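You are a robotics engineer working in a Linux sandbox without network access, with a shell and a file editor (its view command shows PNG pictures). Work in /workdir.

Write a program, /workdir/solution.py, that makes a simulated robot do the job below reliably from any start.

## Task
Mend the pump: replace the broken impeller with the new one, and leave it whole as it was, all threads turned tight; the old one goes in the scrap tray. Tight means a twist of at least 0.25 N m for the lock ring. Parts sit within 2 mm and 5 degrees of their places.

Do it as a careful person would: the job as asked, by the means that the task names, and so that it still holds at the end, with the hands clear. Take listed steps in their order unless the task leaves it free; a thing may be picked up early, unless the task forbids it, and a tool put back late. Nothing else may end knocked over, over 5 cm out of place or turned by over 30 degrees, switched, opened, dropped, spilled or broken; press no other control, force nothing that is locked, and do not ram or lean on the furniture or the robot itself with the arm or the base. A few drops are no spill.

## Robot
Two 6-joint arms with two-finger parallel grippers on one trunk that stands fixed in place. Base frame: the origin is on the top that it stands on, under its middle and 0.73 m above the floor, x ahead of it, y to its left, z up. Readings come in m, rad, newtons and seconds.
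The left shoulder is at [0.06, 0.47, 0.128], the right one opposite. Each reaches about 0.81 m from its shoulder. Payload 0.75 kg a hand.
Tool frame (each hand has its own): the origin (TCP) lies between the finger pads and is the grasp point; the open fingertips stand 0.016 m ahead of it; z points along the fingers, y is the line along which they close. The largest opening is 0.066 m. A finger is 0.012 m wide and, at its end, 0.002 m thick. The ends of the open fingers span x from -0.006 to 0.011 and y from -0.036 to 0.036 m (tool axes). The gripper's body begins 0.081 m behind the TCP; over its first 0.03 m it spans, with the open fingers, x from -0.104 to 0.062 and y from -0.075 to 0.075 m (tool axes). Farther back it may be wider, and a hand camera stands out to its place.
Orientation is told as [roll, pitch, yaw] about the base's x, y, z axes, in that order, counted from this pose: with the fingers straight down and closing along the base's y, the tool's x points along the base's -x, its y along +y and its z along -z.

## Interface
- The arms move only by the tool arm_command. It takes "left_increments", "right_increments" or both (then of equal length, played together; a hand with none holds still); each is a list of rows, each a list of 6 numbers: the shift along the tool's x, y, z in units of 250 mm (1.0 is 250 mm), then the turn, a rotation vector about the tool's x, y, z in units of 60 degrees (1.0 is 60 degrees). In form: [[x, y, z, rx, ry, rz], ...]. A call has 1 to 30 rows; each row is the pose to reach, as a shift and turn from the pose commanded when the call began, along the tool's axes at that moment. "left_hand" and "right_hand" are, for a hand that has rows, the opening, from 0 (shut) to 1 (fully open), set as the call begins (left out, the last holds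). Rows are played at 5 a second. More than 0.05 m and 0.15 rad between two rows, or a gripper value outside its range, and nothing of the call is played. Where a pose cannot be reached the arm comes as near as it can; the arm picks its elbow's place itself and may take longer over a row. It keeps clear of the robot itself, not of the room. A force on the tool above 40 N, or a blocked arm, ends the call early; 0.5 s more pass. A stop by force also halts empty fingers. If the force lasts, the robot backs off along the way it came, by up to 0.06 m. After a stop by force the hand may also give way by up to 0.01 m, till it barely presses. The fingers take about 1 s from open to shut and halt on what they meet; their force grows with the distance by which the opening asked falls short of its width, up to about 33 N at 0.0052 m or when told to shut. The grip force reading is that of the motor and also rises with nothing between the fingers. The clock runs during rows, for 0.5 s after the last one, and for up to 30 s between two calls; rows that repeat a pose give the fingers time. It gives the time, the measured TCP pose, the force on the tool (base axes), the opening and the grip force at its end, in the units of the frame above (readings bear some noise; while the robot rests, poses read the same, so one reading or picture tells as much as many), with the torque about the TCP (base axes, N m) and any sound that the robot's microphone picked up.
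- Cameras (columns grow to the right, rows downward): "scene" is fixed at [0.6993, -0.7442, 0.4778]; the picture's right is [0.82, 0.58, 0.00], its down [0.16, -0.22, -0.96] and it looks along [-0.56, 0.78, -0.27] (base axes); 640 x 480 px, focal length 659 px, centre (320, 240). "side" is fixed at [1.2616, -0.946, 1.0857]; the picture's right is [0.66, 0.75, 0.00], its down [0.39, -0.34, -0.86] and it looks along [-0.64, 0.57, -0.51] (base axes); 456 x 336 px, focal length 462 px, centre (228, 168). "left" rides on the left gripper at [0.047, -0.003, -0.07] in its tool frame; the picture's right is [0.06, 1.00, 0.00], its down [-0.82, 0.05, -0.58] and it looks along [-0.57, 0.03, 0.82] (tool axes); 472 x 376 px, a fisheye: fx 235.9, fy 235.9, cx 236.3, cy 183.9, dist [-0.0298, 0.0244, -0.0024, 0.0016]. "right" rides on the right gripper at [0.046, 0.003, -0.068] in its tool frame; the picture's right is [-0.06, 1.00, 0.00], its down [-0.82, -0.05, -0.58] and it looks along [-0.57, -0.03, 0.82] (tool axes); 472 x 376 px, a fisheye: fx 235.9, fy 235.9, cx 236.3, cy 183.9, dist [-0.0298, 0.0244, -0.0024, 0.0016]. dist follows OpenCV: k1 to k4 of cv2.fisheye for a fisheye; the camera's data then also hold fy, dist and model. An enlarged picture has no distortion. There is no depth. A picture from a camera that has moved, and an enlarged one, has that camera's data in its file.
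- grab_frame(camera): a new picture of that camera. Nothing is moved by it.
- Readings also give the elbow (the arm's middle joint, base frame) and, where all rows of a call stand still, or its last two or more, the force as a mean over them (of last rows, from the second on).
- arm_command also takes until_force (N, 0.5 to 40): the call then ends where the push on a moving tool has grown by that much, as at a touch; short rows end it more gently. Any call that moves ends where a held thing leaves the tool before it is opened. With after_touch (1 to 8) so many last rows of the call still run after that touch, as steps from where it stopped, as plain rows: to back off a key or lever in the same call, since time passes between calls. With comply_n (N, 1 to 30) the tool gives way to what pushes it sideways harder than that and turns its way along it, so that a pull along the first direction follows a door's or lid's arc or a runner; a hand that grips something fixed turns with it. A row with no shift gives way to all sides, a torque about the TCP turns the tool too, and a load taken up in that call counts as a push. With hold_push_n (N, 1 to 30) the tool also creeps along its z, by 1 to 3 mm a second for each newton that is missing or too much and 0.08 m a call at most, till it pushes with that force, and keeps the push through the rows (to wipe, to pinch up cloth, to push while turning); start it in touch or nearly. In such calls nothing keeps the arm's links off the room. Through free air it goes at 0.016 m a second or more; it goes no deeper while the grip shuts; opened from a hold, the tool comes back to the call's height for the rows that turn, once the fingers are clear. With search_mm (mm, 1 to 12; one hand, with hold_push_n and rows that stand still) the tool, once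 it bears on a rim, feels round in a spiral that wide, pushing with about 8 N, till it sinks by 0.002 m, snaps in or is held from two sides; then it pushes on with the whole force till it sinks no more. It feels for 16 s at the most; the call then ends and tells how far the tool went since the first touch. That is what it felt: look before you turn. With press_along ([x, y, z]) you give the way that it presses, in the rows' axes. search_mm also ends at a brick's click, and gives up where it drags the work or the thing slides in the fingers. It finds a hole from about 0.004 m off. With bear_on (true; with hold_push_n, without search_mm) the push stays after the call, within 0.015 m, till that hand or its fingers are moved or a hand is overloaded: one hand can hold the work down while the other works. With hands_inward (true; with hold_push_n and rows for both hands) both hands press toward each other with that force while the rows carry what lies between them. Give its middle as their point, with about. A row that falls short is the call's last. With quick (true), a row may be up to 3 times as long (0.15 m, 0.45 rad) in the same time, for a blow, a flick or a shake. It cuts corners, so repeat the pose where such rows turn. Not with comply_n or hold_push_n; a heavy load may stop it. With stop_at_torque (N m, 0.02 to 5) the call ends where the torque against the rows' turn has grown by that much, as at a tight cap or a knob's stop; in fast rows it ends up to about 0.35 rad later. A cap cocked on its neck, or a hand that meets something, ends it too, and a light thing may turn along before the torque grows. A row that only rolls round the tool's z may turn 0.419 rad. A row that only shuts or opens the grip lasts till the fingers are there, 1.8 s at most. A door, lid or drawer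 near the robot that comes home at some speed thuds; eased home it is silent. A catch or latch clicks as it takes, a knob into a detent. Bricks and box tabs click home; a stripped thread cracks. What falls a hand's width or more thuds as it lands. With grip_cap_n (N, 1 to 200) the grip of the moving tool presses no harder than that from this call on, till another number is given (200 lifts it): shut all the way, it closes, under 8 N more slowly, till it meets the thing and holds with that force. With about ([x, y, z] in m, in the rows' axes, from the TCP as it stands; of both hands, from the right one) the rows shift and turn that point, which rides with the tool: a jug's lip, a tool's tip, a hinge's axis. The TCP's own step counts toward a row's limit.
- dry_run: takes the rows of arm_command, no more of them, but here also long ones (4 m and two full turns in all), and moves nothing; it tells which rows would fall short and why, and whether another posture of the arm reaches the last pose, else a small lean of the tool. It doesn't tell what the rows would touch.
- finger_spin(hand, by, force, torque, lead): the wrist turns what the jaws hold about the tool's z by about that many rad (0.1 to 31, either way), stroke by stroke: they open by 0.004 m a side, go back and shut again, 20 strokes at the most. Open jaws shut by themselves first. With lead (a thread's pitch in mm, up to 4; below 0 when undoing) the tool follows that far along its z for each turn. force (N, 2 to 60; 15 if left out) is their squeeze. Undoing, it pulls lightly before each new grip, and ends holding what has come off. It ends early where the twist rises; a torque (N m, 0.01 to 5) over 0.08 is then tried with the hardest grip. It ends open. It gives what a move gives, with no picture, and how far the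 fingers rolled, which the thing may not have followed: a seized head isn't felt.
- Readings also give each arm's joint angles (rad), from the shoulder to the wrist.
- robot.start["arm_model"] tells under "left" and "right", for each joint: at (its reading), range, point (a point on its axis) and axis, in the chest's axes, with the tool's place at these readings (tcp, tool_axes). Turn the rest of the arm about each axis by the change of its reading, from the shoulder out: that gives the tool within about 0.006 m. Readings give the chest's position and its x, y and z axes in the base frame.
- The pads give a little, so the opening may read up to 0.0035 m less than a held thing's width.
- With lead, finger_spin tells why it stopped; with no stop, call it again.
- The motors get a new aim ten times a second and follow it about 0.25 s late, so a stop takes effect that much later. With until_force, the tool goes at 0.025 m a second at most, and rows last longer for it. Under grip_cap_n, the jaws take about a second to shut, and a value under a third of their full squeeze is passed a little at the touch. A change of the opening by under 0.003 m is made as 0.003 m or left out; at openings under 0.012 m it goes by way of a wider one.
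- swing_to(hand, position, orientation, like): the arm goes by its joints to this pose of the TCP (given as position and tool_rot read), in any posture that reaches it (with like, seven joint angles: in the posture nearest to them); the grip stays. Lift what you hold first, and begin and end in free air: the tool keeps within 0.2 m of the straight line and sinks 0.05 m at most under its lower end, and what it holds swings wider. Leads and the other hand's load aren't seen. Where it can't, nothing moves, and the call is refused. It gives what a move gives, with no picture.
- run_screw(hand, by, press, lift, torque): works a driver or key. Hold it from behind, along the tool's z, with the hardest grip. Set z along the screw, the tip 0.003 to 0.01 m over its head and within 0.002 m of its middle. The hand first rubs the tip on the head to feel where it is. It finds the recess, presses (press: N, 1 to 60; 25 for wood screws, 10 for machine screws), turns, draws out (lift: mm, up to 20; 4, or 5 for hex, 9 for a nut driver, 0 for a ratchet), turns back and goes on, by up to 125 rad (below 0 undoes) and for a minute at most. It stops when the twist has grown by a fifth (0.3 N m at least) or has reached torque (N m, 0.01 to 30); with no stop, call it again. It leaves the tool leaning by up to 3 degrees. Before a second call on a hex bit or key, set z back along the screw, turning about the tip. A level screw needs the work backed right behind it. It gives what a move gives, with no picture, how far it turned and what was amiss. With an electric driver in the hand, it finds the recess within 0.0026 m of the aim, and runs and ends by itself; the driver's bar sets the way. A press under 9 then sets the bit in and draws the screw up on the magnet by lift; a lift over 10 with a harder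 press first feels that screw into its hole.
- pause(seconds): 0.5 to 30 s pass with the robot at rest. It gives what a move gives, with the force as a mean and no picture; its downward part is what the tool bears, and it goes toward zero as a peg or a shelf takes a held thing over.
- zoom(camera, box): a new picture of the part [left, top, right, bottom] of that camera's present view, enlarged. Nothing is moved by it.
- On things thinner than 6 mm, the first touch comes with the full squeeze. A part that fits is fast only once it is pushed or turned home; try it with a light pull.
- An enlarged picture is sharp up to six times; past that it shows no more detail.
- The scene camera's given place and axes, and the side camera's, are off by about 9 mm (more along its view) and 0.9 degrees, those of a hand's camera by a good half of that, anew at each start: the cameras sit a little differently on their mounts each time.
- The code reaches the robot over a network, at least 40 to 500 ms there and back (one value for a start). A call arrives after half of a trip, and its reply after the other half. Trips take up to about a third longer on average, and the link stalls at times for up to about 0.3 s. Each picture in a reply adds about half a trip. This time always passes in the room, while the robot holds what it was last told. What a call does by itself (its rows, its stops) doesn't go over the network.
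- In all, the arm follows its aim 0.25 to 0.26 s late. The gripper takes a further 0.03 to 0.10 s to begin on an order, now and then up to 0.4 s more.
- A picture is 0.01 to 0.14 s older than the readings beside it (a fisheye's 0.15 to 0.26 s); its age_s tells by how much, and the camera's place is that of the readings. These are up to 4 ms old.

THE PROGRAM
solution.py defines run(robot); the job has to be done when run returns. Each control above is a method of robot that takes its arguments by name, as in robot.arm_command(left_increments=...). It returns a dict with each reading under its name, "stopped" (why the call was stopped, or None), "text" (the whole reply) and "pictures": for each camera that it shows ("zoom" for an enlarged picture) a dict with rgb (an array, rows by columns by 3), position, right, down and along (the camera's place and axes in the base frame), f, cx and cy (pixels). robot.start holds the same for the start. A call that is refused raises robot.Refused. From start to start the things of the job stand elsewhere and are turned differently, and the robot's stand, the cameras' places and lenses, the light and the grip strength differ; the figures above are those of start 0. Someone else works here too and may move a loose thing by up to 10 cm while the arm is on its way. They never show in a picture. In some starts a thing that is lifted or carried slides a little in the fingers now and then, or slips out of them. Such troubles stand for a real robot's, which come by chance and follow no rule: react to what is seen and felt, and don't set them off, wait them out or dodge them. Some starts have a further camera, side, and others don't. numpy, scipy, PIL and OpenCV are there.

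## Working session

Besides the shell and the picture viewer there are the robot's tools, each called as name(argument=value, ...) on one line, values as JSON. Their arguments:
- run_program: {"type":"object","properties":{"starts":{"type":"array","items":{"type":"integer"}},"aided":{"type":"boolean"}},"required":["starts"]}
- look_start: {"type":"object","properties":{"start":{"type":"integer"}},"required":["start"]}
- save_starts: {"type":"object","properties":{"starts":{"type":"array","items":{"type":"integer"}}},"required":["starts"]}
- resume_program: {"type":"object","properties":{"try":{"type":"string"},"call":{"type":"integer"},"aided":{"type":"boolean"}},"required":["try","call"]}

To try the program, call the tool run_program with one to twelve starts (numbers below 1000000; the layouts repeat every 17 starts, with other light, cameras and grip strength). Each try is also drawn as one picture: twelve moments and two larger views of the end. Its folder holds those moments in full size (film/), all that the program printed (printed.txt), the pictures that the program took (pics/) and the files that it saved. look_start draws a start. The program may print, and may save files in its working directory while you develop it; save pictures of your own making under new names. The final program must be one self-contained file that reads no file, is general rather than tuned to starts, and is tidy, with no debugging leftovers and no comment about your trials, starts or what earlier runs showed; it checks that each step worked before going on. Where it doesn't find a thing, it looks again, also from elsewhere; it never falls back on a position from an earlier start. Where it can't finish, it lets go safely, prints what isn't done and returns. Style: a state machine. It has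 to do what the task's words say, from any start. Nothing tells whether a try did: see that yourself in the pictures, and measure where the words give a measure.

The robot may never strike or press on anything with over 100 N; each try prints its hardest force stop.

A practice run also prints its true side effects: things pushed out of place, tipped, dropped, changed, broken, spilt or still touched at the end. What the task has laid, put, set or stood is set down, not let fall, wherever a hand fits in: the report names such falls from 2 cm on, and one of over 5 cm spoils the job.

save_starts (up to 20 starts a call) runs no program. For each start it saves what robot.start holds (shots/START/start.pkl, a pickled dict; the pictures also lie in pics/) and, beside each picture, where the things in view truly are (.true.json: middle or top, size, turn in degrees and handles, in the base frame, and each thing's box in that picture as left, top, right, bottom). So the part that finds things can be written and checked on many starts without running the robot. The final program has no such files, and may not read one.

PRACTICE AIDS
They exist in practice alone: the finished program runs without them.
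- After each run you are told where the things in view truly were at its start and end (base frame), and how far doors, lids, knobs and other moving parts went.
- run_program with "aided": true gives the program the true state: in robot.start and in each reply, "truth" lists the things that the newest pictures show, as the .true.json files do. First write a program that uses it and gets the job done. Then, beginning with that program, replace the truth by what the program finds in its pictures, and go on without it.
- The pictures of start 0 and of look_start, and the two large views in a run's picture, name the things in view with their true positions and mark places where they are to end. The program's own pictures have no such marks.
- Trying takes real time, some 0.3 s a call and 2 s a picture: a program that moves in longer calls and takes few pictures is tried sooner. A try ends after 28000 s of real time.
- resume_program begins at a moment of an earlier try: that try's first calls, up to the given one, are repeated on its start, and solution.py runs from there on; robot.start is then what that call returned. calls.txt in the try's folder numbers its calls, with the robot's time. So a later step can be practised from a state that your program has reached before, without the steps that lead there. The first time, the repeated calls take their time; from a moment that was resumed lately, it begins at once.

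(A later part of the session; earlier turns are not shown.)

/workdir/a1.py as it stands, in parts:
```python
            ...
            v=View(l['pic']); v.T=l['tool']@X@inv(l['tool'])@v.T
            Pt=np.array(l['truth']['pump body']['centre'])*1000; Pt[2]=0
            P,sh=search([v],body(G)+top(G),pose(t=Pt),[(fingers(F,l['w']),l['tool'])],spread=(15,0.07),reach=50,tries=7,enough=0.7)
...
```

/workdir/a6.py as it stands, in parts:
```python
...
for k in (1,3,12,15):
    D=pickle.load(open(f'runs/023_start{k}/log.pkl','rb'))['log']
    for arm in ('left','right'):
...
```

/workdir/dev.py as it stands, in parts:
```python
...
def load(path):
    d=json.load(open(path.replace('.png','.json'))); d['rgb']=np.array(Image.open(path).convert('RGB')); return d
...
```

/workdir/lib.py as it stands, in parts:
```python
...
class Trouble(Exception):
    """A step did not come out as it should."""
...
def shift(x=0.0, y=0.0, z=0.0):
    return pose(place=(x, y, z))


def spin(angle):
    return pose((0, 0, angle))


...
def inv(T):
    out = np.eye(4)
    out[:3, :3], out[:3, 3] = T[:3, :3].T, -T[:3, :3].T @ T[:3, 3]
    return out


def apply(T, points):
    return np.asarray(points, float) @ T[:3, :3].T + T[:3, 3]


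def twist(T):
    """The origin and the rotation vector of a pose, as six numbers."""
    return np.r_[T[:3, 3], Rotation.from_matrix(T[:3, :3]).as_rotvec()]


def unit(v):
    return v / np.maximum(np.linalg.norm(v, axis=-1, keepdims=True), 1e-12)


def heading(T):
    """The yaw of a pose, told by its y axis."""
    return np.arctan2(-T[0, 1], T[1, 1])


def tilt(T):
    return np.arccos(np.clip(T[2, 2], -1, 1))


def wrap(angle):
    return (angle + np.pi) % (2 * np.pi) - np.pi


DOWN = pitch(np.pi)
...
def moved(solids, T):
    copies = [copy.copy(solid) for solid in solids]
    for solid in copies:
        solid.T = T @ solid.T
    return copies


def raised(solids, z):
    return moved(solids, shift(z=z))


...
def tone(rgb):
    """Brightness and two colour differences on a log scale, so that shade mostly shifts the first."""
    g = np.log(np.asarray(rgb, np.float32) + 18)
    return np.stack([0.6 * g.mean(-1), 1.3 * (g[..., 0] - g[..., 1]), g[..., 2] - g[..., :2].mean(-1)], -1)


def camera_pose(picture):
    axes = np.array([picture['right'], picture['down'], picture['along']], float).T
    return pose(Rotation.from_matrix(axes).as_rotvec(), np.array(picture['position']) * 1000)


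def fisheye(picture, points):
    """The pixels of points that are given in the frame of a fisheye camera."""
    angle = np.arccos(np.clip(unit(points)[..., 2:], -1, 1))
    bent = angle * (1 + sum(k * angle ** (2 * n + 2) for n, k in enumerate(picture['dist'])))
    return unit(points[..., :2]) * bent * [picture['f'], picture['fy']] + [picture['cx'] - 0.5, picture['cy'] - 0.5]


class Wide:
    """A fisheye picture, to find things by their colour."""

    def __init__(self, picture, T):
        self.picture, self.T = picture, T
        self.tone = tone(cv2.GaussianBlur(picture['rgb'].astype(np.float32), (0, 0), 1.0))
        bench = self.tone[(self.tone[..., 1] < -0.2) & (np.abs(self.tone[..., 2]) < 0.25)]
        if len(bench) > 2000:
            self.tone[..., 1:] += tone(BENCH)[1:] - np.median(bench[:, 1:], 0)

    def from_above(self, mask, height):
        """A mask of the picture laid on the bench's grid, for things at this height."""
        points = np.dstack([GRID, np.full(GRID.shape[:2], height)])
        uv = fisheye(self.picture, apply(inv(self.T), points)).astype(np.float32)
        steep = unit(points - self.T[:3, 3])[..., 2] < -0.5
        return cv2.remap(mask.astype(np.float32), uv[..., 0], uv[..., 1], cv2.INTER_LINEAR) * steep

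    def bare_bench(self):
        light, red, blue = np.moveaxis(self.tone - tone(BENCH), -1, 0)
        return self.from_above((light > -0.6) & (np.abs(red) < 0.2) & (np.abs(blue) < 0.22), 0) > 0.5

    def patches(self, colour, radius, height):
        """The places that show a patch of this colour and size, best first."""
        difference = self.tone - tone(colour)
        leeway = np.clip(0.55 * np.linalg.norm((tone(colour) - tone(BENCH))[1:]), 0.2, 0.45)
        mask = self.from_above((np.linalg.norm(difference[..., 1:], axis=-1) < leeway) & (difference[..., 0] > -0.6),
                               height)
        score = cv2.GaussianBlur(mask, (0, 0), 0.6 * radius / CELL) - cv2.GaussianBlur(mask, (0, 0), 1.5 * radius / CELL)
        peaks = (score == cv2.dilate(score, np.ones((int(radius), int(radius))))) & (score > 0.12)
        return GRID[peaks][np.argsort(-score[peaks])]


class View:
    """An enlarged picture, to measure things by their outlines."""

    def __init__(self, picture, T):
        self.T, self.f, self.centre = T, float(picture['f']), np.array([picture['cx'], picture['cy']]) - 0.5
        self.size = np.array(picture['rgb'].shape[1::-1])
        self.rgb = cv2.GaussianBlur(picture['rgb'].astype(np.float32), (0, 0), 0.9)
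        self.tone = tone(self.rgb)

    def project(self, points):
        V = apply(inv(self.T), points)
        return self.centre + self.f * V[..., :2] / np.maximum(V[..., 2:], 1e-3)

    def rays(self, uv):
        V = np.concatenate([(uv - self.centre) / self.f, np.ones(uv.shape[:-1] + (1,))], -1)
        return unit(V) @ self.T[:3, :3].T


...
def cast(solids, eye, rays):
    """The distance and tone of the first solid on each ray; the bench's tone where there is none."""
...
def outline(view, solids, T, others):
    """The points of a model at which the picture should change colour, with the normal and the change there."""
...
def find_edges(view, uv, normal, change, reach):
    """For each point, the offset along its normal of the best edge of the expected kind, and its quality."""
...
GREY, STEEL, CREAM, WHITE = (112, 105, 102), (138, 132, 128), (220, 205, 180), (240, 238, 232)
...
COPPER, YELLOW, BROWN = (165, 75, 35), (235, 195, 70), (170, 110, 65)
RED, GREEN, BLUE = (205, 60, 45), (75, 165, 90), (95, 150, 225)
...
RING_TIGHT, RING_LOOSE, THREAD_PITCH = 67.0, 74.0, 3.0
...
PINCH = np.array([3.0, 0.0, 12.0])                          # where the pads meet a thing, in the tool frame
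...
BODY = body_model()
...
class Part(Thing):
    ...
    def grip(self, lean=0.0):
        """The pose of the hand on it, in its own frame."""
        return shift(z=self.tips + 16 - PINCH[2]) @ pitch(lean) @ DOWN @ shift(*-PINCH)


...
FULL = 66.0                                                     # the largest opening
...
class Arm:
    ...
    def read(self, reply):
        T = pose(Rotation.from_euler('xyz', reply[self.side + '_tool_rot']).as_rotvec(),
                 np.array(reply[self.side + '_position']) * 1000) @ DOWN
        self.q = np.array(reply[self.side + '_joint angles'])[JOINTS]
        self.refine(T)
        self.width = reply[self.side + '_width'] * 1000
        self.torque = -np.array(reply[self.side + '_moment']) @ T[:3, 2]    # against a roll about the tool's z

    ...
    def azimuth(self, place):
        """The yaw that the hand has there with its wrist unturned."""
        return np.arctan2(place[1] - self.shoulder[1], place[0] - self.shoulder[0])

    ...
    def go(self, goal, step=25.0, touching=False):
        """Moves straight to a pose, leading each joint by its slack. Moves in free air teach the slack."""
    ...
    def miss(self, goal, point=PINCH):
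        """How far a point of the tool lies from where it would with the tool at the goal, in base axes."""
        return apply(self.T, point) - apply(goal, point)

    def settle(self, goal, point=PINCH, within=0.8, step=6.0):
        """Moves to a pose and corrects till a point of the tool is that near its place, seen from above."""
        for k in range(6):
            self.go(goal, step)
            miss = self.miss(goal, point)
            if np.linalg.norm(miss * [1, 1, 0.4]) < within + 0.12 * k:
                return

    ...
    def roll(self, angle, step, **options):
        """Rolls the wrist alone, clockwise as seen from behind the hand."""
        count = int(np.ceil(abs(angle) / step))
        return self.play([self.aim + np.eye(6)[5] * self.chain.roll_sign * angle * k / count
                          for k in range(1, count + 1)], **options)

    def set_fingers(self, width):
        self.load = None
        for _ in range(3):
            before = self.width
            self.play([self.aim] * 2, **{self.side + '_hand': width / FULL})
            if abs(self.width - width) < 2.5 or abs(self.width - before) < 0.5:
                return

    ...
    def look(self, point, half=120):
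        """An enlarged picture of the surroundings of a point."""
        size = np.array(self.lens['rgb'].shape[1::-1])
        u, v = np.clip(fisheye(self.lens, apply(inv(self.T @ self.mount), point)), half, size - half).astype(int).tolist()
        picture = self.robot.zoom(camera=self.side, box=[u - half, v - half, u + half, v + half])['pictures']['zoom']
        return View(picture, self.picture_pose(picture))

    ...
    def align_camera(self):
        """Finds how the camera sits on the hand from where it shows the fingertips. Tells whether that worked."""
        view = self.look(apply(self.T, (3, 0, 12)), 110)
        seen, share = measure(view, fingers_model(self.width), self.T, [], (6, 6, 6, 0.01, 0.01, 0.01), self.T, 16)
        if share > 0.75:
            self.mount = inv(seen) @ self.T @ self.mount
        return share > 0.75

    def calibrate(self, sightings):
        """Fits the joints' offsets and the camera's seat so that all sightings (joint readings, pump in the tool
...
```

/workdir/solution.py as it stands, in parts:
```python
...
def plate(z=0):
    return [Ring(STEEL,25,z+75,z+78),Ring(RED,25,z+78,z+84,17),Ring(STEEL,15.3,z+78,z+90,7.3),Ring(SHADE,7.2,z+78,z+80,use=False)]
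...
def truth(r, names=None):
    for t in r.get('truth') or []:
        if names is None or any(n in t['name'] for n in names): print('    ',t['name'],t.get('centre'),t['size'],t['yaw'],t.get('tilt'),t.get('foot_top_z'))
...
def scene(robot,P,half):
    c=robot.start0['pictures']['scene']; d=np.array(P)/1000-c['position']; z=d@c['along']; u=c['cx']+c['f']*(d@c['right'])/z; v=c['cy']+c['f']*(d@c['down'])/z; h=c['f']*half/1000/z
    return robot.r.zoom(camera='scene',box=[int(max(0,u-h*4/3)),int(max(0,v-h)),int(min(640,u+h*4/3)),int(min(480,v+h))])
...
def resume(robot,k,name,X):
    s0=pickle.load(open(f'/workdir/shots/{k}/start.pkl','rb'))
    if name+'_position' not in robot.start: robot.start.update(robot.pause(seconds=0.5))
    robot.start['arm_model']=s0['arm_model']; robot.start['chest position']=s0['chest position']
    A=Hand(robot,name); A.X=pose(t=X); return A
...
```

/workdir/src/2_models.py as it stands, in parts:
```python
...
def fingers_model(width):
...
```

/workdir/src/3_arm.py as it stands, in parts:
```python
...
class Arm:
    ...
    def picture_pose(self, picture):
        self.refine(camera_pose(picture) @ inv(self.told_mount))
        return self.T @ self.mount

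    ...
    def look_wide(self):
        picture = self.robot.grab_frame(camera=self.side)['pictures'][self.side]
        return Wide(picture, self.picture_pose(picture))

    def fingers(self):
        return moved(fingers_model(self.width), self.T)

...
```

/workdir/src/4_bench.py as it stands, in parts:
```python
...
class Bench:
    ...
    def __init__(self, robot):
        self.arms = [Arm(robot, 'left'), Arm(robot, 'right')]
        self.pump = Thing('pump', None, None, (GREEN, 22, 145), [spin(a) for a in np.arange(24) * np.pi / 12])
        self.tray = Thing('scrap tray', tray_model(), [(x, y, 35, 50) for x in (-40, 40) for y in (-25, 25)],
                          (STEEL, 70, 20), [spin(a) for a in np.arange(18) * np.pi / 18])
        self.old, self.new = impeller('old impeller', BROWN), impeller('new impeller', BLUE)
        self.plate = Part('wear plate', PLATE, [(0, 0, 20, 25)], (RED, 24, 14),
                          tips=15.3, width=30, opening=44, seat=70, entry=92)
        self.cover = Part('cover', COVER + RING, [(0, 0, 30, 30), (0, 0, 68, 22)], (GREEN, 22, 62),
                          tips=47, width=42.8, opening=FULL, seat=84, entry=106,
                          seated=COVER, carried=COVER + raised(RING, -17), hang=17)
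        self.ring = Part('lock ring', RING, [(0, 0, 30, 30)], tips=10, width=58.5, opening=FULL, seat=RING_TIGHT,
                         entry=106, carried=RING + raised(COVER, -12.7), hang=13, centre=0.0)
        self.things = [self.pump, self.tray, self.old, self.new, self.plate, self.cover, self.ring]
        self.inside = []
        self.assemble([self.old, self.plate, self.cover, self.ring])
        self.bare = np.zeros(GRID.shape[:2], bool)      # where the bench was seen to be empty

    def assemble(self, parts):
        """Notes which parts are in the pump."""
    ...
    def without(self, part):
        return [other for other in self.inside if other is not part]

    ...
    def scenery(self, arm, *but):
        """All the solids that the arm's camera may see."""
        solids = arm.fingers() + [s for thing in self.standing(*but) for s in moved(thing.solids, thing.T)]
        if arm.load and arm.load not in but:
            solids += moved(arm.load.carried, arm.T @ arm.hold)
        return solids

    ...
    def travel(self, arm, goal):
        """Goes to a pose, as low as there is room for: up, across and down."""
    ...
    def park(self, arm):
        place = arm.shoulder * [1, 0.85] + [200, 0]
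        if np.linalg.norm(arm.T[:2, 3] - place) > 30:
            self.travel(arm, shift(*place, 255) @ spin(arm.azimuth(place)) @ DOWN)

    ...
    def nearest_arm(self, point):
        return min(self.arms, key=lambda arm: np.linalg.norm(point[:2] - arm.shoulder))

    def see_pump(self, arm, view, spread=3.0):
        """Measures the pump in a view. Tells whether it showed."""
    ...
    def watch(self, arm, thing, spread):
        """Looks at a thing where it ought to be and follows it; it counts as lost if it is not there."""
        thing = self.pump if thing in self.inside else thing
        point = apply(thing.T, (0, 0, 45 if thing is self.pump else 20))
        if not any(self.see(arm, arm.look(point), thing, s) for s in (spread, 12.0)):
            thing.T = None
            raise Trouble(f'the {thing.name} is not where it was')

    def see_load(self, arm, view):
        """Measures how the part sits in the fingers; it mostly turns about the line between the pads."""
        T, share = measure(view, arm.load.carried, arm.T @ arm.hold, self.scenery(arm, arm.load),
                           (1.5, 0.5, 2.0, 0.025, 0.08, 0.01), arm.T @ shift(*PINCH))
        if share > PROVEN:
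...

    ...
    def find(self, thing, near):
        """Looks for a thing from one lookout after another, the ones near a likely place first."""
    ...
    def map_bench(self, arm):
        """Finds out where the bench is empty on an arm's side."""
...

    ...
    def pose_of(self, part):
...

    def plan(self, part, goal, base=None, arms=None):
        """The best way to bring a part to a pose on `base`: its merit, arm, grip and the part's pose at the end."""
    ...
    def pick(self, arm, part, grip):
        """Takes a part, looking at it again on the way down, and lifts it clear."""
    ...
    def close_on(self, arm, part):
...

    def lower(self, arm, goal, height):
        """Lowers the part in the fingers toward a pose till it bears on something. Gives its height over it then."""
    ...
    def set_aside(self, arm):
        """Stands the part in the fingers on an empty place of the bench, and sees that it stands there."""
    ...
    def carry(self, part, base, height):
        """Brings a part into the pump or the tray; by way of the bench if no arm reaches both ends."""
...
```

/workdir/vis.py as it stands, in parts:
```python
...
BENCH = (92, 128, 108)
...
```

```bash
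cd /workdir/src && cat > 5_job.py <<'E'


# ---------------------------------------------------------------- the state machine

STROKE = 3.6            # how far the wrist rolls with one grip on the ring
TIGHT = 0.5             # N m on the ring at the end
ATTEMPTS = 4            # for each state
UNDONE = {
    'prepare': 'the pump is untouched', 'survey': 'the pump is untouched',
    'open_top': 'the pump is not open and still has the old impeller',
    'remove_plate': 'the pump is partly open and still has the old impeller',
    'scrap_old': 'the pump is open and the old impeller is not in the scrap tray',
    'fit_new': 'the pump is open and has no impeller', 'fit_plate': 'the wear plate, cover and lock ring are not back',
    'fit_top': 'the cover and lock ring are not back', 'tighten': 'the lock ring is not tight',
    'check': 'the finished pump is not checked'}


class Job(Bench):
    """Each state is a method that does one step, checks it and names the next state."""

    def __init__(self, robot):
        super().__init__(robot)
        self.errors = (Trouble, robot.Refused)
        self.worker = None      # the arm that opens and closes the pump

    def run(self):
        state, failures = 'prepare', dict.fromkeys(UNDONE, 0)
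        while state != 'done':
            try:
                if self.worker and self.pump.T is None:
                    self.find_pump()
                state = getattr(self, state)()
            except self.errors as trouble:
                print(f'{state}: {trouble}')
                failures[state] += 1
                self.let_go()
                if failures[state] == ATTEMPTS:
                    print(f'Not done: {UNDONE[state]}.')
                    return
        print('The pump is mended.')

    def let_go(self):
        """Sets down what is held and brings the hands up into free air."""
        for arm in self.arms:
            for step in (self.unload, self.touch_down, self.withdraw):
                try:
                    step(arm)
                except self.errors as trouble:
                    print(f'letting go: {trouble}')

    def unload(self, arm):
        if arm.load and arm.load not in self.inside:
            self.set_aside(arm)

    def touch_down(self, arm):
        if arm.load and arm.load not in self.inside:
            foot = arm.T @ arm.hold
            self.lower(arm, shift(z=-foot[2, 3]) @ foot, foot[2, 3])
            arm.load.T = None

    def withdraw(self, arm):
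        if arm.T[2, 3] < 185 or arm.load:
            arm.set_fingers(min(FULL, max(arm.width + 14, 30)))
            arm.go(shift(z=max(0.0, min(90.0, 190 - arm.T[2, 3]))) @ arm.T, 8, touching=True)

    # -- the pump

    def find_pump(self):
        inside = self.inside
        self.pump.patch = (GREEN, 22, 145) if self.cover in inside else (COPPER, 28, 45)
        offset = np.eye(4) if self.cover in inside else shift(y=43)
        self.pump.stances = [spin(a) @ offset for a in np.arange(24) * np.pi / 12]
        return self.find(self.pump, (170, 40))

    def inspect(self, arm, part):
        """Looks into the pump. Gives a part's offset from its seat (mm) and its tilt, or None if it is not there."""
        top = max(z for _, _, z, _ in self.pump.hull)
        facing = arm.azimuth(self.pump.T[:2, 3])
        back = 65 if part in (self.cover, self.ring) else 0
        self.use(arm)
        self.travel(arm, shift(*self.pump.T[:2, 3], top + 35) @ spin(facing) @ shift(-back) @ DOWN)
        view = arm.look(apply(self.pump.T, (0, 0, 65)))
        if not self.see_pump(arm, view, 5):
            return None
        seat = self.pose_of(part)
        rest = BODY + [solid for other in self.without(part) for solid in raised(other.seated, other.seat)]
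        T, share = measure(view, part.seated, seat, moved(rest, self.pump.T) + self.scenery(arm, self.pump),
                           (1.5, 1.5, 2.5, 0.04, 0.04, 0.01), seat @ shift(z=part.tips))
        offset = inv(seat) @ T
        return (apply(offset, (0, 0, part.tips)) - [0, 0, part.tips], tilt(offset)) if share > PROVEN - 0.1 else None

    def is_in_pump(self, part):
        """Looks whether a part is in the pump, and notes it."""
        arm = self.nearest_arm(self.pump.T[:3, 3]) if not self.worker.calibrated else self.worker
        before = self.without(part)
        self.assemble(before + [part])
        if self.inspect(arm, part) is None:
            self.assemble(before)
            part.T = None
        return part in self.inside

    def locate(self, part, near):
        """Makes sure that it is known where a part is: it may have fallen into the pump."""
        if part not in self.inside and part.T is None and not self.is_in_pump(part):
            self.find(part, near)

    def fit_in(self, part, near):
        """Brings a part into the pump and sees that it sits there."""
        self.locate(part, near)
        arm = self.worker if part in self.inside else self.carry(part, self.pump, part.seat)
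        self.assemble(self.without(part) + [part] + [self.ring] * (part is self.cover))
        seen = self.inspect(arm, part)
        if seen is None or np.linalg.norm(seen[0][:2]) > 3 or seen[0][2] > 3.5 or seen[1] > 0.08:
            self.assemble([other for other in self.without(part) if other is not self.ring])
            if seen is None:
                part.T = None
            raise Trouble(f'the {part.name} does not sit in its place')

    # -- the lock ring

    def over_ring(self, yaw, height):
        return self.pose_of(self.ring) @ shift(z=height) @ self.ring.grip(yaw - heading(self.pump.T))

    def stroke_ends(self, arm):
        """The yaws between which the hand turns the ring, with its nose away from the trunk."""
        middle = arm.azimuth(self.pump.T[:2, 3]) + 0.95 * np.sign(arm.shoulder[1])
        return middle - STROKE / 2, middle + STROKE / 2

    def reach_ring(self, arm, yaw):
        self.use(arm).set_fingers(FULL)
        self.travel(arm, self.over_ring(yaw, 105))
        self.watch(arm, self.pump, 5)

    def take_ring(self, arm, yaw):
        arm.go(self.over_ring(yaw, 30), 12)
        self.watch(arm, self.pump, 4)
        arm.settle(self.over_ring(yaw, 24), (0, 0, 12), within=1.0)
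        arm.go(self.over_ring(yaw, 0), 7)
        if np.linalg.norm(arm.miss(self.over_ring(yaw, 0))[:2]) > 1.3:
            arm.settle(self.over_ring(yaw, 0), (0, 0, 12), step=3)
        self.close_on(arm, self.ring)

    def bear_down(self, arm, depth):
        """Presses the pump on the bench, so that it does not turn with the ring."""
        arm.go(shift(z=-depth) @ arm.T, 3, touching=True)

    def leave_ring(self, arm, height):
        arm.go(arm.T, touching=True)
        self.pump.T = shift(*(arm.T[:2, 3] - apply(self.pump.T, (0, 0, 85))[:2])) @ self.pump.T
        arm.set_fingers(FULL)
        arm.go(shift(z=height) @ arm.T, 12)

    def break_loose(self, arm):
        """Begins to undo the ring, pressing harder if the pump turns along. Gives the angle turned."""
        for depth in (6, 10, 14):
            yaw = heading(self.pump.T)
            self.bear_down(arm, depth)
            arm.roll(-0.4, 0.05)
            self.watch(arm, self.pump, 10)
            if wrap(heading(self.pump.T) - yaw) < 0.2:
                return 0.4
            arm.go(arm.T, touching=True)
            arm.roll(0.4, 0.05)
            self.watch(arm, self.pump, 10)
        raise Trouble('the lock ring does not come loose')

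    def ring_comes_off(self, arm):
        """Lifts the ring a little and looks whether the pump has stayed behind; lowers it again if not."""
        start, whole = arm.T, self.inside
        arm.go(shift(z=13) @ start, 3, touching=True)
        rise = arm.T[2, 3] - start[2, 3]
        self.assemble([self.old, self.plate])
        view, below = arm.look(apply(self.pump.T, (0, 0, 30))), shift(*arm.T[:2, 3]) @ spin(heading(self.pump.T))
        T, share = max((measure(view, self.pump.solids, shift(z=z) @ below, self.scenery(arm, self.pump),
                                (2, 2, 2, 0.015, 0.015, 0.06), below @ shift(z=75)) for z in (0, rise)), key=lambda f: f[1])
        if rise > 7 and share > PROVEN - 0.08 and T[2, 3] < 0.4 * rise:
            self.pump.T = T
            return True
        self.assemble(whole)
        arm.go(start, 3, touching=True)
        return False

    def run_down(self, arm, idle):
        """Turns the ring on by a stroke, or till it resists. `idle` gathers the torques of its easy run."""
        for angle in (0.12, (STROKE - 0.12) / 2, (STROKE - 0.12) / 2):
            stopped = arm.roll(angle, 0.085, stop_at_torque=0.15)
            if stopped or idle and arm.torque > np.median(idle) + 0.15:
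                return True
            idle.append(arm.torque)
        return False

    def pull_tight(self, arm, idle):
        """Turns on in small steps, pressing the pump down, till the torque is there. Gives the torque."""
        self.bear_down(arm, 7)
        best = 0.0
        for _ in range(12):
            arm.roll(np.clip((TIGHT - arm.torque + idle) / 4, 0.02, 0.05), 0.025)
            best = max(best, arm.torque - idle)
            if best > TIGHT:
                break
        return best

    # -- the states

    def prepare(self):
        for arm in self.arms:
            self.park(arm)
        for arm in self.arms:
            arm.set_fingers(FULL)
            for turn in (0.5, -1.0, 0.5, None):
                if arm.align_camera():
                    break
                if turn is None:
                    raise Trouble(f'the {arm.side} camera does not show the fingertips')
                arm.roll(turn, 0.2)
                arm.go(arm.T)
        return 'survey'

    def survey(self):
        self.find_pump()
        self.worker = self.nearest_arm(self.pump.T[:3, 3] + [0, 35, 0])
        self.calibrate(self.worker)
        self.find(self.tray, (150, 250))
        self.map_bench(self.use(self.worker))
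        return 'open_top'

    def open_top(self):
        """Undoes the lock ring and lifts it off, with the cover and strainer hanging in it."""
        arm = self.worker
        if self.ring not in self.inside:
            if not self.is_in_pump(self.cover):
                return 'remove_plate'
            self.assemble(self.inside + [self.ring])
        first = self.stroke_ends(arm)[0]
        self.reach_ring(arm, first)
        for stroke in range(10):
            self.take_ring(arm, first)
            arm.roll(-STROKE + (self.break_loose(arm) if stroke == 0 else 0), 0.25)
            self.ring.seat += THREAD_PITCH * STROKE / (2 * np.pi)
            free, self.ring.seat = self.ring.seat > RING_LOOSE + 0.7, min(self.ring.seat, RING_LOOSE)
            self.assemble(self.inside)
            if free and self.ring_comes_off(arm):
                self.cover.T = None
                arm.go(shift(z=42) @ arm.T, 5, touching=True)
                self.see_load(arm, arm.look(apply(arm.T, PINCH)))
                self.set_aside(arm)
                return 'remove_plate'
            self.leave_ring(arm, 30)
            arm.roll(STROKE, 0.4)
        raise Trouble('the lock ring does not come off')

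    def remove_plate(self):
        if self.plate in self.inside or self.plate.T is None and self.is_in_pump(self.plate):
            arm = self.use(self.worker)
            self.pick(arm, self.plate, self.plan(self.plate, self.pose_of(self.plate), self.pump, [arm])[2])
            self.set_aside(arm)
        return 'scrap_old'

    def scrap_old(self):
        if self.tray.T is None:
            self.find(self.tray, (150, 250))
        self.locate(self.old, self.pump.T[:2, 3])
        if self.old in self.inside or not self.in_tray(self.old):
            self.watch(self.carry(self.old, self.tray, 4), self.old, 3)
        if not self.in_tray(self.old):
            raise Trouble('the old impeller is not in the tray')
        return 'fit_new'

    def in_tray(self, part):
        return (np.abs(apply(inv(self.tray.T) @ part.T, (0, 0, 30))) < (70, 55, 45)).all()

    def fit_new(self):
        if not self.new_seen:
            self.find(self.new, (150, -180))
            self.new_seen = True
        self.fit_in(self.new, (150, -180))
        return 'fit_plate'

    def fit_plate(self):
        self.fit_in(self.plate, self.pump.T[:2, 3])
        return 'fit_top'

    def fit_top(self):
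        self.ring.seat = RING_LOOSE
        self.fit_in(self.cover, self.pump.T[:2, 3])
        return 'tighten'

    def tighten(self):
        arm, idle = self.worker, []
        first = self.stroke_ends(arm)[1]
        self.inspect(arm, self.ring)
        self.reach_ring(arm, first)
        for _ in range(8):
            self.take_ring(arm, first)
            self.bear_down(arm, 3)
            if self.run_down(arm, idle):
                torque = self.pull_tight(arm, np.median(idle or [0.0]))
                self.ring.seat = RING_TIGHT
                self.assemble(self.inside)
                self.leave_ring(arm, 95)
                if torque < 0.7 * TIGHT:
                    raise Trouble(f'the lock ring took only {torque:.2f} N m')
                return 'check'
            self.ring.seat = max(RING_TIGHT, self.ring.seat - THREAD_PITCH * STROKE / (2 * np.pi))
            self.assemble(self.inside)
            self.leave_ring(arm, 30)
            arm.roll(-STROKE, 0.4)
        raise Trouble('the lock ring does not grow tight')

    def check(self):
        for part in (self.ring, self.cover):
            seen = self.inspect(self.worker, part)
            if seen is None or np.abs(seen[0]).max() > 3 or seen[1] > 0.08:
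                raise Trouble(f'the {part.name} does not sit in its place')
        self.park(self.worker)
        return 'done'


def run(robot):
    Job(robot).run()
E
sed -i 's/        self.worker = None      # the arm that opens and closes the pump/        self.worker = None      # the arm that opens and closes the pump\n        self.new_seen = False/' 5_job.py
cat > harness.py <<'E'


# ================= dev harness
import pickle, time, traceback, sys
from PIL import Image
np.set_printoptions(suppress=True, precision=1, linewidth=220)
class H:
    t = 0.0; n = 0; truth = {}; job = None; pics = 0; last = None; cpu = 0; stop = None; scene = None; robot = None; saved=0
def P(*a): print(f'[{H.n} {H.t:.0f}s]', *a)
def fmt(T): return f'{T[:3,3].round(1)} t{np.degrees(tilt(T)):.1f} y{np.degrees(heading(T)):.0f}'
def note(r):
    H.n += 1; H.t = r.get('t', H.t); H.last = r
    for t in r.get('truth') or []:
        if 'centre' in t: H.truth[t['name']] = t
    if r.get('stopped'): P('STOP', r['stopped'][:160])
    for l in r.get('text', '').split('\n'):
        if 'short by' in l or 'sound' in l.lower() or 'heard' in l.lower() or 'microphone' in l.lower(): P('TEXT', l[:200])
    return r
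class Wrap:
    def __init__(s, r): s.r = r; s.start = r.start; s.Refused = r.Refused
    def __getattr__(s, k):
        f = getattr(s.r, k); return lambda **kw: note(f(**kw))
def drawn(view, solids, T, others, label):
    im = np.clip(view.rgb, 0, 255).astype(np.uint8).copy()
    p, n, c = outline(view, solids, T, others)
    if len(p) >= 10:
        uv = view.project(p); off, q = find_edges(view, uv, n, c, 2)
        for u, o, qq in zip(uv, off, q): cv2.circle(im, tuple((u * 16).round().astype(int).tolist()), 14, (0, 255, 255) if qq > .5 and abs(o) < 1.3 else (255, 0, 255), -1, cv2.LINE_AA, 4)
    cv2.putText(im, label, (4, 16), 0, 0.5, (255, 255, 0), 1, cv2.LINE_AA); return im
_measure = measure
def measure(view, solids, prior, others, spread, frame, *a):
    T, share = _measure(view, solids, prior, others, spread, frame, *a)
    f = sys._getframe(1); who = f.f_code.co_name
    if who == '<genexpr>': who = f.f_back.f_code.co_name
    name = next((t.name for t in H.job.things if any(solids is getattr(t, k, None) for k in ('solids', 'carried', 'seated'))), 'fingers')
    d = twist(inv(frame) @ T @ inv(prior) @ frame); d[3:] = np.degrees(d[3:])
    P(' ', who, name, f'{share:.2f}', 'd', d, fmt(T) if name != 'fingers' else '')
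    H.saved += 1
    Image.fromarray(drawn(view, solids, T, others, f'{H.n} {who} {name} {share:.2f}')).save(f'm{H.n:04d}_{H.saved}_{who}.jpg', quality=85)
    return T, share
def spy(tag, point=None, half=75):
    """Scene zoom with truth."""
    if not H.aided or H.job.pump.T is None: return
    c = H.scene; d = (apply(H.job.pump.T, (0, 0, 90)) if point is None else point) / 1000 - c['position']; z = d @ c['along']
    u = c['cx'] + c['f'] * (d @ c['right']) / z; v = c['cy'] + c['f'] * (d @ c['down']) / z; h = c['f'] * half / 1000 / z
    if not (10 < u < 630 and 10 < v < 470): return
    r = H.robot.zoom(camera='scene', box=[int(max(0, u - h * 4 / 3)), int(max(0, v - h)), int(min(640, u + h * 4 / 3)), int(min(480, v + h))])
    Image.fromarray(r['pictures']['zoom']['rgb']).save(f's{H.n:04d}_{tag}.jpg', quality=85)
    b = H.truth.get('pump body'); o = np.array(b['centre']) * [1000, 1000, 0] if b else np.zeros(3)
    P('   TRUTH', tag, 'body', o[:2], b and b['yaw'], *[f"| {t['name'][:9]} {(np.array(t['centre']) * 1000 - o).round().astype(int)} t{t.get('tilt')}" for t in r['truth'] if 'centre' in t and t['name'] not in ('pump body', 'pump parts board', 'scrap tray')])
def wrap_method(cls, name, before=None, after=None):
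    f = getattr(cls, name)
    def g(self, *a, **k):
        if before: before(self, *a, **k)
        out = f(self, *a, **k)
        if after: after(out, self, *a, **k)
        return out
    setattr(cls, name, g)
def dump(self, tag):
    robots = [a.robot for a in self.arms]; e = self.errors
    for a in self.arms: a.robot = None
    self.errors = None
    pickle.dump(dict(n=H.n, things={t.name: dict(T=t.T, seat=getattr(t, 'seat', None)) for t in self.things}, inside=[p.name for p in self.inside], bare=self.bare,
        arms=[{k: v for k, v in a.__dict__.items() if k not in ('chain', 'robot', 'load')} for a in self.arms], worker=self.worker and self.worker.side, scene={k: v for k, v in H.scene.items() if k != 'rgb'},
        extra={k: v for k, v in self.__dict__.items() if isinstance(v, (bool, int, float))}, start={k: v for k, v in H.start.items() if k != 'pictures'}), open(f'state_{tag}_{H.n}.pkl', 'wb'))
    for a, r in zip(self.arms, robots): a.robot = r
    self.errors = e
class Enough(Exception): pass
def enter(name):
    def f(self):
        P('=====', name, f'cpu {time.process_time():.0f}'); dump(self, name)
        if name == H.stop: raise Enough
    return f
for _s in UNDONE: wrap_method(Job, _s, enter(_s))
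wrap_method(Arm, 'settle', after=lambda o, s, goal, point=PINCH, **k: P('  settled', s.miss(goal, point)))
wrap_method(Arm, 'calibrate', after=lambda o, s, *a: P('  calibrated', s.side, np.degrees(s.bias), f'err {o[1]:.2f}', fmt(o[0]), 'mount', twist(s.mount @ inv(s.told_mount))[:3]))
wrap_method(Job, 'close_on', after=lambda o, s, arm, part: P('  closed', part.name, f'w {arm.width:.1f}', 'hold', twist(inv(shift(*PINCH)) @ arm.hold @ shift(z=part.tips + 4))[:3]))
wrap_method(Job, 'lower', after=lambda o, s, arm, goal, h: P('  lowered', arm.load.name, f'rest {o:.1f}', 'xy', (inv(goal) @ arm.T @ arm.hold)[:2, 3], 'f', H.last.get(arm.side + '_force')))
wrap_method(Job, 'release', before=lambda s, arm: setattr(H, 'at', apply(arm.T, PINCH)), after=lambda o, s, arm: spy('released', H.at))
wrap_method(Job, 'pick', after=lambda o, s, arm, part, grip: spy('picked', apply(arm.T, PINCH + [0, 0, 20])))
wrap_method(Job, 'let_go', before=lambda s: (traceback.print_exc(limit=-3, file=sys.stdout), spy('trouble', half=160)))
wrap_method(Job, 'inspect', after=lambda o, s, arm, part: P('  inspected', part.name, o and (o[0], round(np.degrees(o[1]), 1))))
wrap_method(Job, 'plan', after=lambda o, s, part, *a: P('  plan', part.name, o[1] and (o[1].side, round(o[0], 1), fmt(s.pose_of(part) @ o[2]), fmt(o[3] @ o[2]))))
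wrap_method(Job, 'leave_ring', before=lambda s, arm, h: (P('  stroke end', f'tq {arm.torque:.2f}', fmt(arm.T)), spy('stroke')))
wrap_method(Job, 'ring_comes_off', after=lambda o, s, arm: (P('  comes off', o), spy('off')))
wrap_method(Job, 'pull_tight', before=lambda s, arm, idle: P('  snug', f'tq {arm.torque:.2f} idle {idle:.2f}', fmt(arm.T)), after=lambda o, s, arm, idle: P('  tight', f'{o:.2f}', fmt(arm.T)))
wrap_method(Wide, 'patches', after=lambda o, s, *a: P('  patches', a[0], o[:5].tolist()))
wrap_method(Job, 'map_bench', after=lambda o, s, arm: Image.fromarray((s.bare * 255).astype(np.uint8)).save(f'map{H.n}.png'))
def run(robot):
    H.aided = bool(robot.start.get('truth')) and SPY; H.robot = w = Wrap(robot); H.stop = STOP
    if RESUME:
        D = pickle.load(open(RESUME, 'rb')); H.n = D['n']; H.scene = D['scene']; H.aided = SPY; H.start = D['start']
        r = robot.pause(seconds=0.5); H.n += 1
        w.start = {**D['start'], 'pictures': {a['side']: a['lens'] for a in D['arms']}}
        H.job = job = Job(w)
        for a, d in zip(job.arms, D['arms']): a.__dict__.update(d); a.read(r)
        job.worker = next((a for a in job.arms if a.side == D['worker']), None); job.bare = D['bare']; job.__dict__.update(D['extra'])
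        by = {t.name: t for t in job.things}
        for n, d in D['things'].items():
            if d['seat'] is not None and n == 'lock ring': by[n].seat = d['seat']
        job.assemble([by[n] for n in D['inside']])
        for n, d in D['things'].items(): by[n].T = d['T']
        first = RESUME.split('state_')[1].rsplit('_', 1)[0]; job.prepare = lambda: first
    else:
        H.scene = robot.start['pictures']['scene']; H.start = robot.start; H.job = job = Job(w)
    try: job.run()
    except Enough: pass
    P('end', f'cpu {time.process_time():.0f}')
E
cd /workdir && cat > build.sh <<'E'
#!/bin/bash
# build.sh final | build.sh dev [stop-state] [resume.pkl] ; SPY=False to skip scene zooms
cd /workdir; cat src/[1-5]_*.py > lib.py; cp lib.py solution.py
if [ "$1" = dev ]; then
  echo "STOP='$2'; RESUME='$3'; SPY=${SPY:-True}" >> solution.py; cat src/harness.py >> solution.py
fi
python3 -c "import ast;ast.parse(open('solution.py').read())" && wc -l lib.py
E
chmod +x build.sh && ./build.sh dev open_top
cat > t1.py <<'E'
from lib import *
import pickle,time
np.set_printoptions(suppress=True,precision=2,linewidth=200)
for k in (1,3,5,8,12,15):
    L=pickle.load(open(f'runs/023_start{k}/log.pkl','rb'))['log']
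    for l in L:
        if l['tag'] in('survey','wide'):
            w=Wide(l['pic'],camera_pose(l['pic']))
            print(k,l['arm'],l['tag'],*[f"| {n} {w.patches(*p)[:3].astype(int).tolist()}" for n,p in (('G',(GREEN,22,145)),('T',(STEEL,70,20)),('B',(BLUE,16,35)),('C',(COPPER,28,45)))])
    print('   ',{n:(np.array(t['centre'][:2])*1000).round().tolist() for n,t in l['truth'].items() if n in('pump body','scrap tray','new impeller')})
E
python3 t1.py
```

```text
1419 lib.py
1 left survey | G [[166, 18]] | T [[276, -204], [-100, 78], [104, 218]] | B [[188, -240]] | C []
1 left wide | G [] | T [[-100, 100], [214, 34], [108, 274]] | B [] | C []
1 left wide | G [] | T [[86, 8], [418, -8], [292, 498]] | B [] | C []
1 right survey | G [] | T [[252, -376], [248, 82], [-100, -72]] | B [[212, -198]] | C [[200, -36]]
    {'new impeller': [213.0, -203.0], 'scrap tray': [175.0, 294.0], 'pump body': [185.0, 0.0]}
3 left survey | G [] | T [[-100, -120], [478, 328], [316, -80]] | B [] | C []
3 left wide | G [] | T [[316, 126], [-100, 216], [68, 10]] | B [] | C []
3 left wide | G [] | T [[72, 102], [420, 110], [430, 312]] | B [] | C []
3 right survey | G [] | T [[-100, 38], [6, -50], [266, -38]] | B [[108, -176]] | C []
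    {'new impeller': [111.0, -175.0], 'pump body': [135.0, 0.0], 'scrap tray': [32.0, 176.0]}
5 left survey | G [[190, 48]] | T [[304, -196], [-100, 132], [42, 90]] | B [[278, -16]] | C []
5 left wide | G [] | T [[126, 296], [-100, 166], [354, 352]] | B [] | C []
5 left wide | G [] | T [[478, 14], [60, 44], [190, 298]] | B [] | C []
5 right survey | G [] | T [[-100, 52], [382, 44], [196, -294]] | B [[298, -46]] | C []
    {'new impeller': [288.0, -37.0], 'pump body': [185.0, 50.0], 'scrap tray': [131.0, 282.0]}
8 left survey | G [[198, 24]] | T [[284, 334], [6, -206], [232, -226]] | B [[284, -210]] | C []
8 left wide | G [] | T [[242, 356], [332, 100], [-100, 102]] | B [] | C []
8 left wide | G [] | T [[84, 16], [478, 10], [232, 350]] | B [] | C []
8 right survey | G [] | T [[236, -334], [-100, -16], [274, 106]] | B [[272, -190]] | C []
    {'new impeller': [274.0, -194.0], 'pump body': [185.0, 50.0], 'scrap tray': [158.0, 288.0]}
12 left survey | G [] | T [[-20, -176], [354, -182], [128, 232]] | B [] | C []
12 left wide | G [] | T [[358, 222], [236, -20], [64, 218]] | B [] | C []
12 left wide | G [[152, 114]] | T [[64, 126], [478, -4]] | B [] | C []
12 right survey | G [] | T [[-100, 72], [-100, -184], [366, -106]] | B [[124, -210]] | C []
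    {'new impeller': [106.0, -208.0], 'pump body': [135.0, 0.0], 'scrap tray': [90.0, 206.0]}
15 left survey | G [] | T [[180, -212], [358, -180], [162, 254]] | B [] | C []
15 left wide | G [] | T [[298, 174], [48, 24], [-100, 18]] | B [] | C []
15 left wide | G [] | T [[64, 76], [426, -14], [324, 498]] | B [] | C []
15 right survey | G [] | T [[278, 112], [-34, 2], [208, -308]] | B [[18, -64]] | C []
    {'new impeller': [42.0, -93.0], 'scrap tray': [24.0, 259.0], 'pump body': [135.0, 50.0]}
```

```bash
cd /workdir && python3 - <<'E'
s=open('src/1_vision.py').read()
a=s.index('class Wide:'); b=s.index('class View:')
s=s[:a]+'''class Wide:
    """A fisheye picture, to find things by their colour."""

    def __init__(self, picture, T, fingers):
        self.picture, self.T, self.fingers = picture, T, fingers
        self.tone = tone(cv2.GaussianBlur(picture['rgb'].astype(np.float32), (0, 0), 1.0))
        bench = self.tone[(self.tone[..., 1] < -0.2) & (np.abs(self.tone[..., 2]) < 0.25)]
        if len(bench) > 2000:
            self.tone[..., 1:] += tone(BENCH)[1:] - np.median(bench[:, 1:], 0)

    def from_above(self, colour, leeway, height):
        """For each cell of the grid at this height: 1 where it shows the colour, -1 for another, 0 out of sight."""
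        difference = self.tone - tone(colour)
        alike = (np.linalg.norm(difference[..., 1:], axis=-1) < leeway) & (difference[..., 0] > -0.8)
        points, eye = np.dstack([GRID, np.full(GRID.shape[:2], height)]), self.T[:3, 3]
        uv, rays = fisheye(self.picture, apply(inv(self.T), points)).astype(np.float32), unit(points - eye)
        seen = (rays[..., 2] < -0.5) & np.isinf(cast(self.fingers, eye, rays.reshape(-1, 3))[0]).reshape(rays.shape[:2])
        return cv2.remap(2 * alike.astype(np.float32) - 1, uv[..., 0], uv[..., 1], cv2.INTER_LINEAR) * seen

    def bare_bench(self):
        return self.from_above(BENCH, 0.21, 0) > 0

    def patches(self, colour, radius, height):
        """The places that show a patch of this colour and size, best first. A grey one must stand amid the bench."""
        def mean(image, inner, outer):
            span = np.arange(-int(outer / CELL), int(outer / CELL) + 1) * CELL
            distance = np.hypot(span, span[:, None])
            kernel = ((distance >= inner) & (distance <= outer)).astype(np.float32)
            return cv2.filter2D(image.astype(np.float32), -1, kernel / kernel.sum(), borderType=cv2.BORDER_CONSTANT)

        vivid = np.linalg.norm(tone(colour)[1:])
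        alike = self.from_above(colour, np.clip(0.33 * vivid, 0.2, 0.45), height) > 0
        if vivid < 0.2:
            score = mean(alike, 0, radius) * mean(self.from_above(BENCH, 0.21, height), 1.4 * radius, 1.8 * radius)
        else:
            score = mean(alike, 0, radius) - 2 * mean(alike, 1.6 * radius, 2.4 * radius)
        score = cv2.GaussianBlur(score, (0, 0), 0.2 * radius / CELL)
        peaks = (score == cv2.dilate(score, np.ones((int(radius), int(radius))))) & (score > 0.15)
        return GRID[peaks][np.argsort(-score[peaks])]


'''+s[b:]
open('src/1_vision.py','w').write(s)
s=open('src/3_arm.py').read()
s=s.replace("return Wide(picture, self.picture_pose(picture))","return Wide(picture, self.picture_pose(picture), self.fingers())")
open('src/3_arm.py','w').write(s)
s=open('t1.py').read().replace("camera_pose(l['pic']))","camera_pose(l['pic']),moved(fingers_model(66),l['tool']))")
open('t1.py','w').write(s)
E
./build.sh dev open_top && time python3 t1.py
```

```text
1428 lib.py
1 left survey | G [] | T [] | B [] | C []
1 left wide | G [] | T [] | B [] | C []
1 left wide | G [] | T [] | B [] | C []
1 right survey | G [] | T [] | B [[214, -194]] | C []
    {'new impeller': [213.0, -203.0], 'scrap tray': [175.0, 294.0], 'pump body': [185.0, 0.0]}
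3 left survey | G [] | T [] | B [] | C []
3 left wide | G [] | T [] | B [] | C []
3 left wide | G [] | T [] | B [] | C []
3 right survey | G [] | T [] | B [[108, -176]] | C []
    {'new impeller': [111.0, -175.0], 'pump body': [135.0, 0.0], 'scrap tray': [32.0, 176.0]}
5 left survey | G [[186, 54]] | T [] | B [[276, -12]] | C []
5 left wide | G [] | T [[134, 282], [164, 76]] | B [[262, 16]] | C []
5 left wide | G [] | T [] | B [] | C []
5 right survey | G [] | T [] | B [[298, -46]] | C []
    {'new impeller': [288.0, -37.0], 'pump body': [185.0, 50.0], 'scrap tray': [131.0, 282.0]}
8 left survey | G [[198, 24]] | T [] | B [[284, -208]] | C []
8 left wide | G [] | T [] | B [] | C []
8 left wide | G [] | T [] | B [] | C []
8 right survey | G [] | T [] | B [[270, -190]] | C []
    {'new impeller': [274.0, -194.0], 'pump body': [185.0, 50.0], 'scrap tray': [158.0, 288.0]}
12 left survey | G [] | T [] | B [] | C []
12 left wide | G [] | T [] | B [] | C []
12 left wide | G [[150, 112]] | T [] | B [] | C []
12 right survey | G [] | T [] | B [[124, -210]] | C []
    {'new impeller': [106.0, -208.0], 'pump body': [135.0, 0.0], 'scrap tray': [90.0, 206.0]}
15 left survey | G [] | T [] | B [] | C []
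15 left wide | G [] | T [] | B [] | C []
15 left wide | G [] | T [] | B [] | C []
15 right survey | G [] | T [] | B [[18, -64]] | C []
    {'new impeller': [42.0, -93.0], 'scrap tray': [24.0, 259.0], 'pump body': [135.0, 50.0]}
real	0m19.193s
user	0m35.342s
sys	0m1.173s
```

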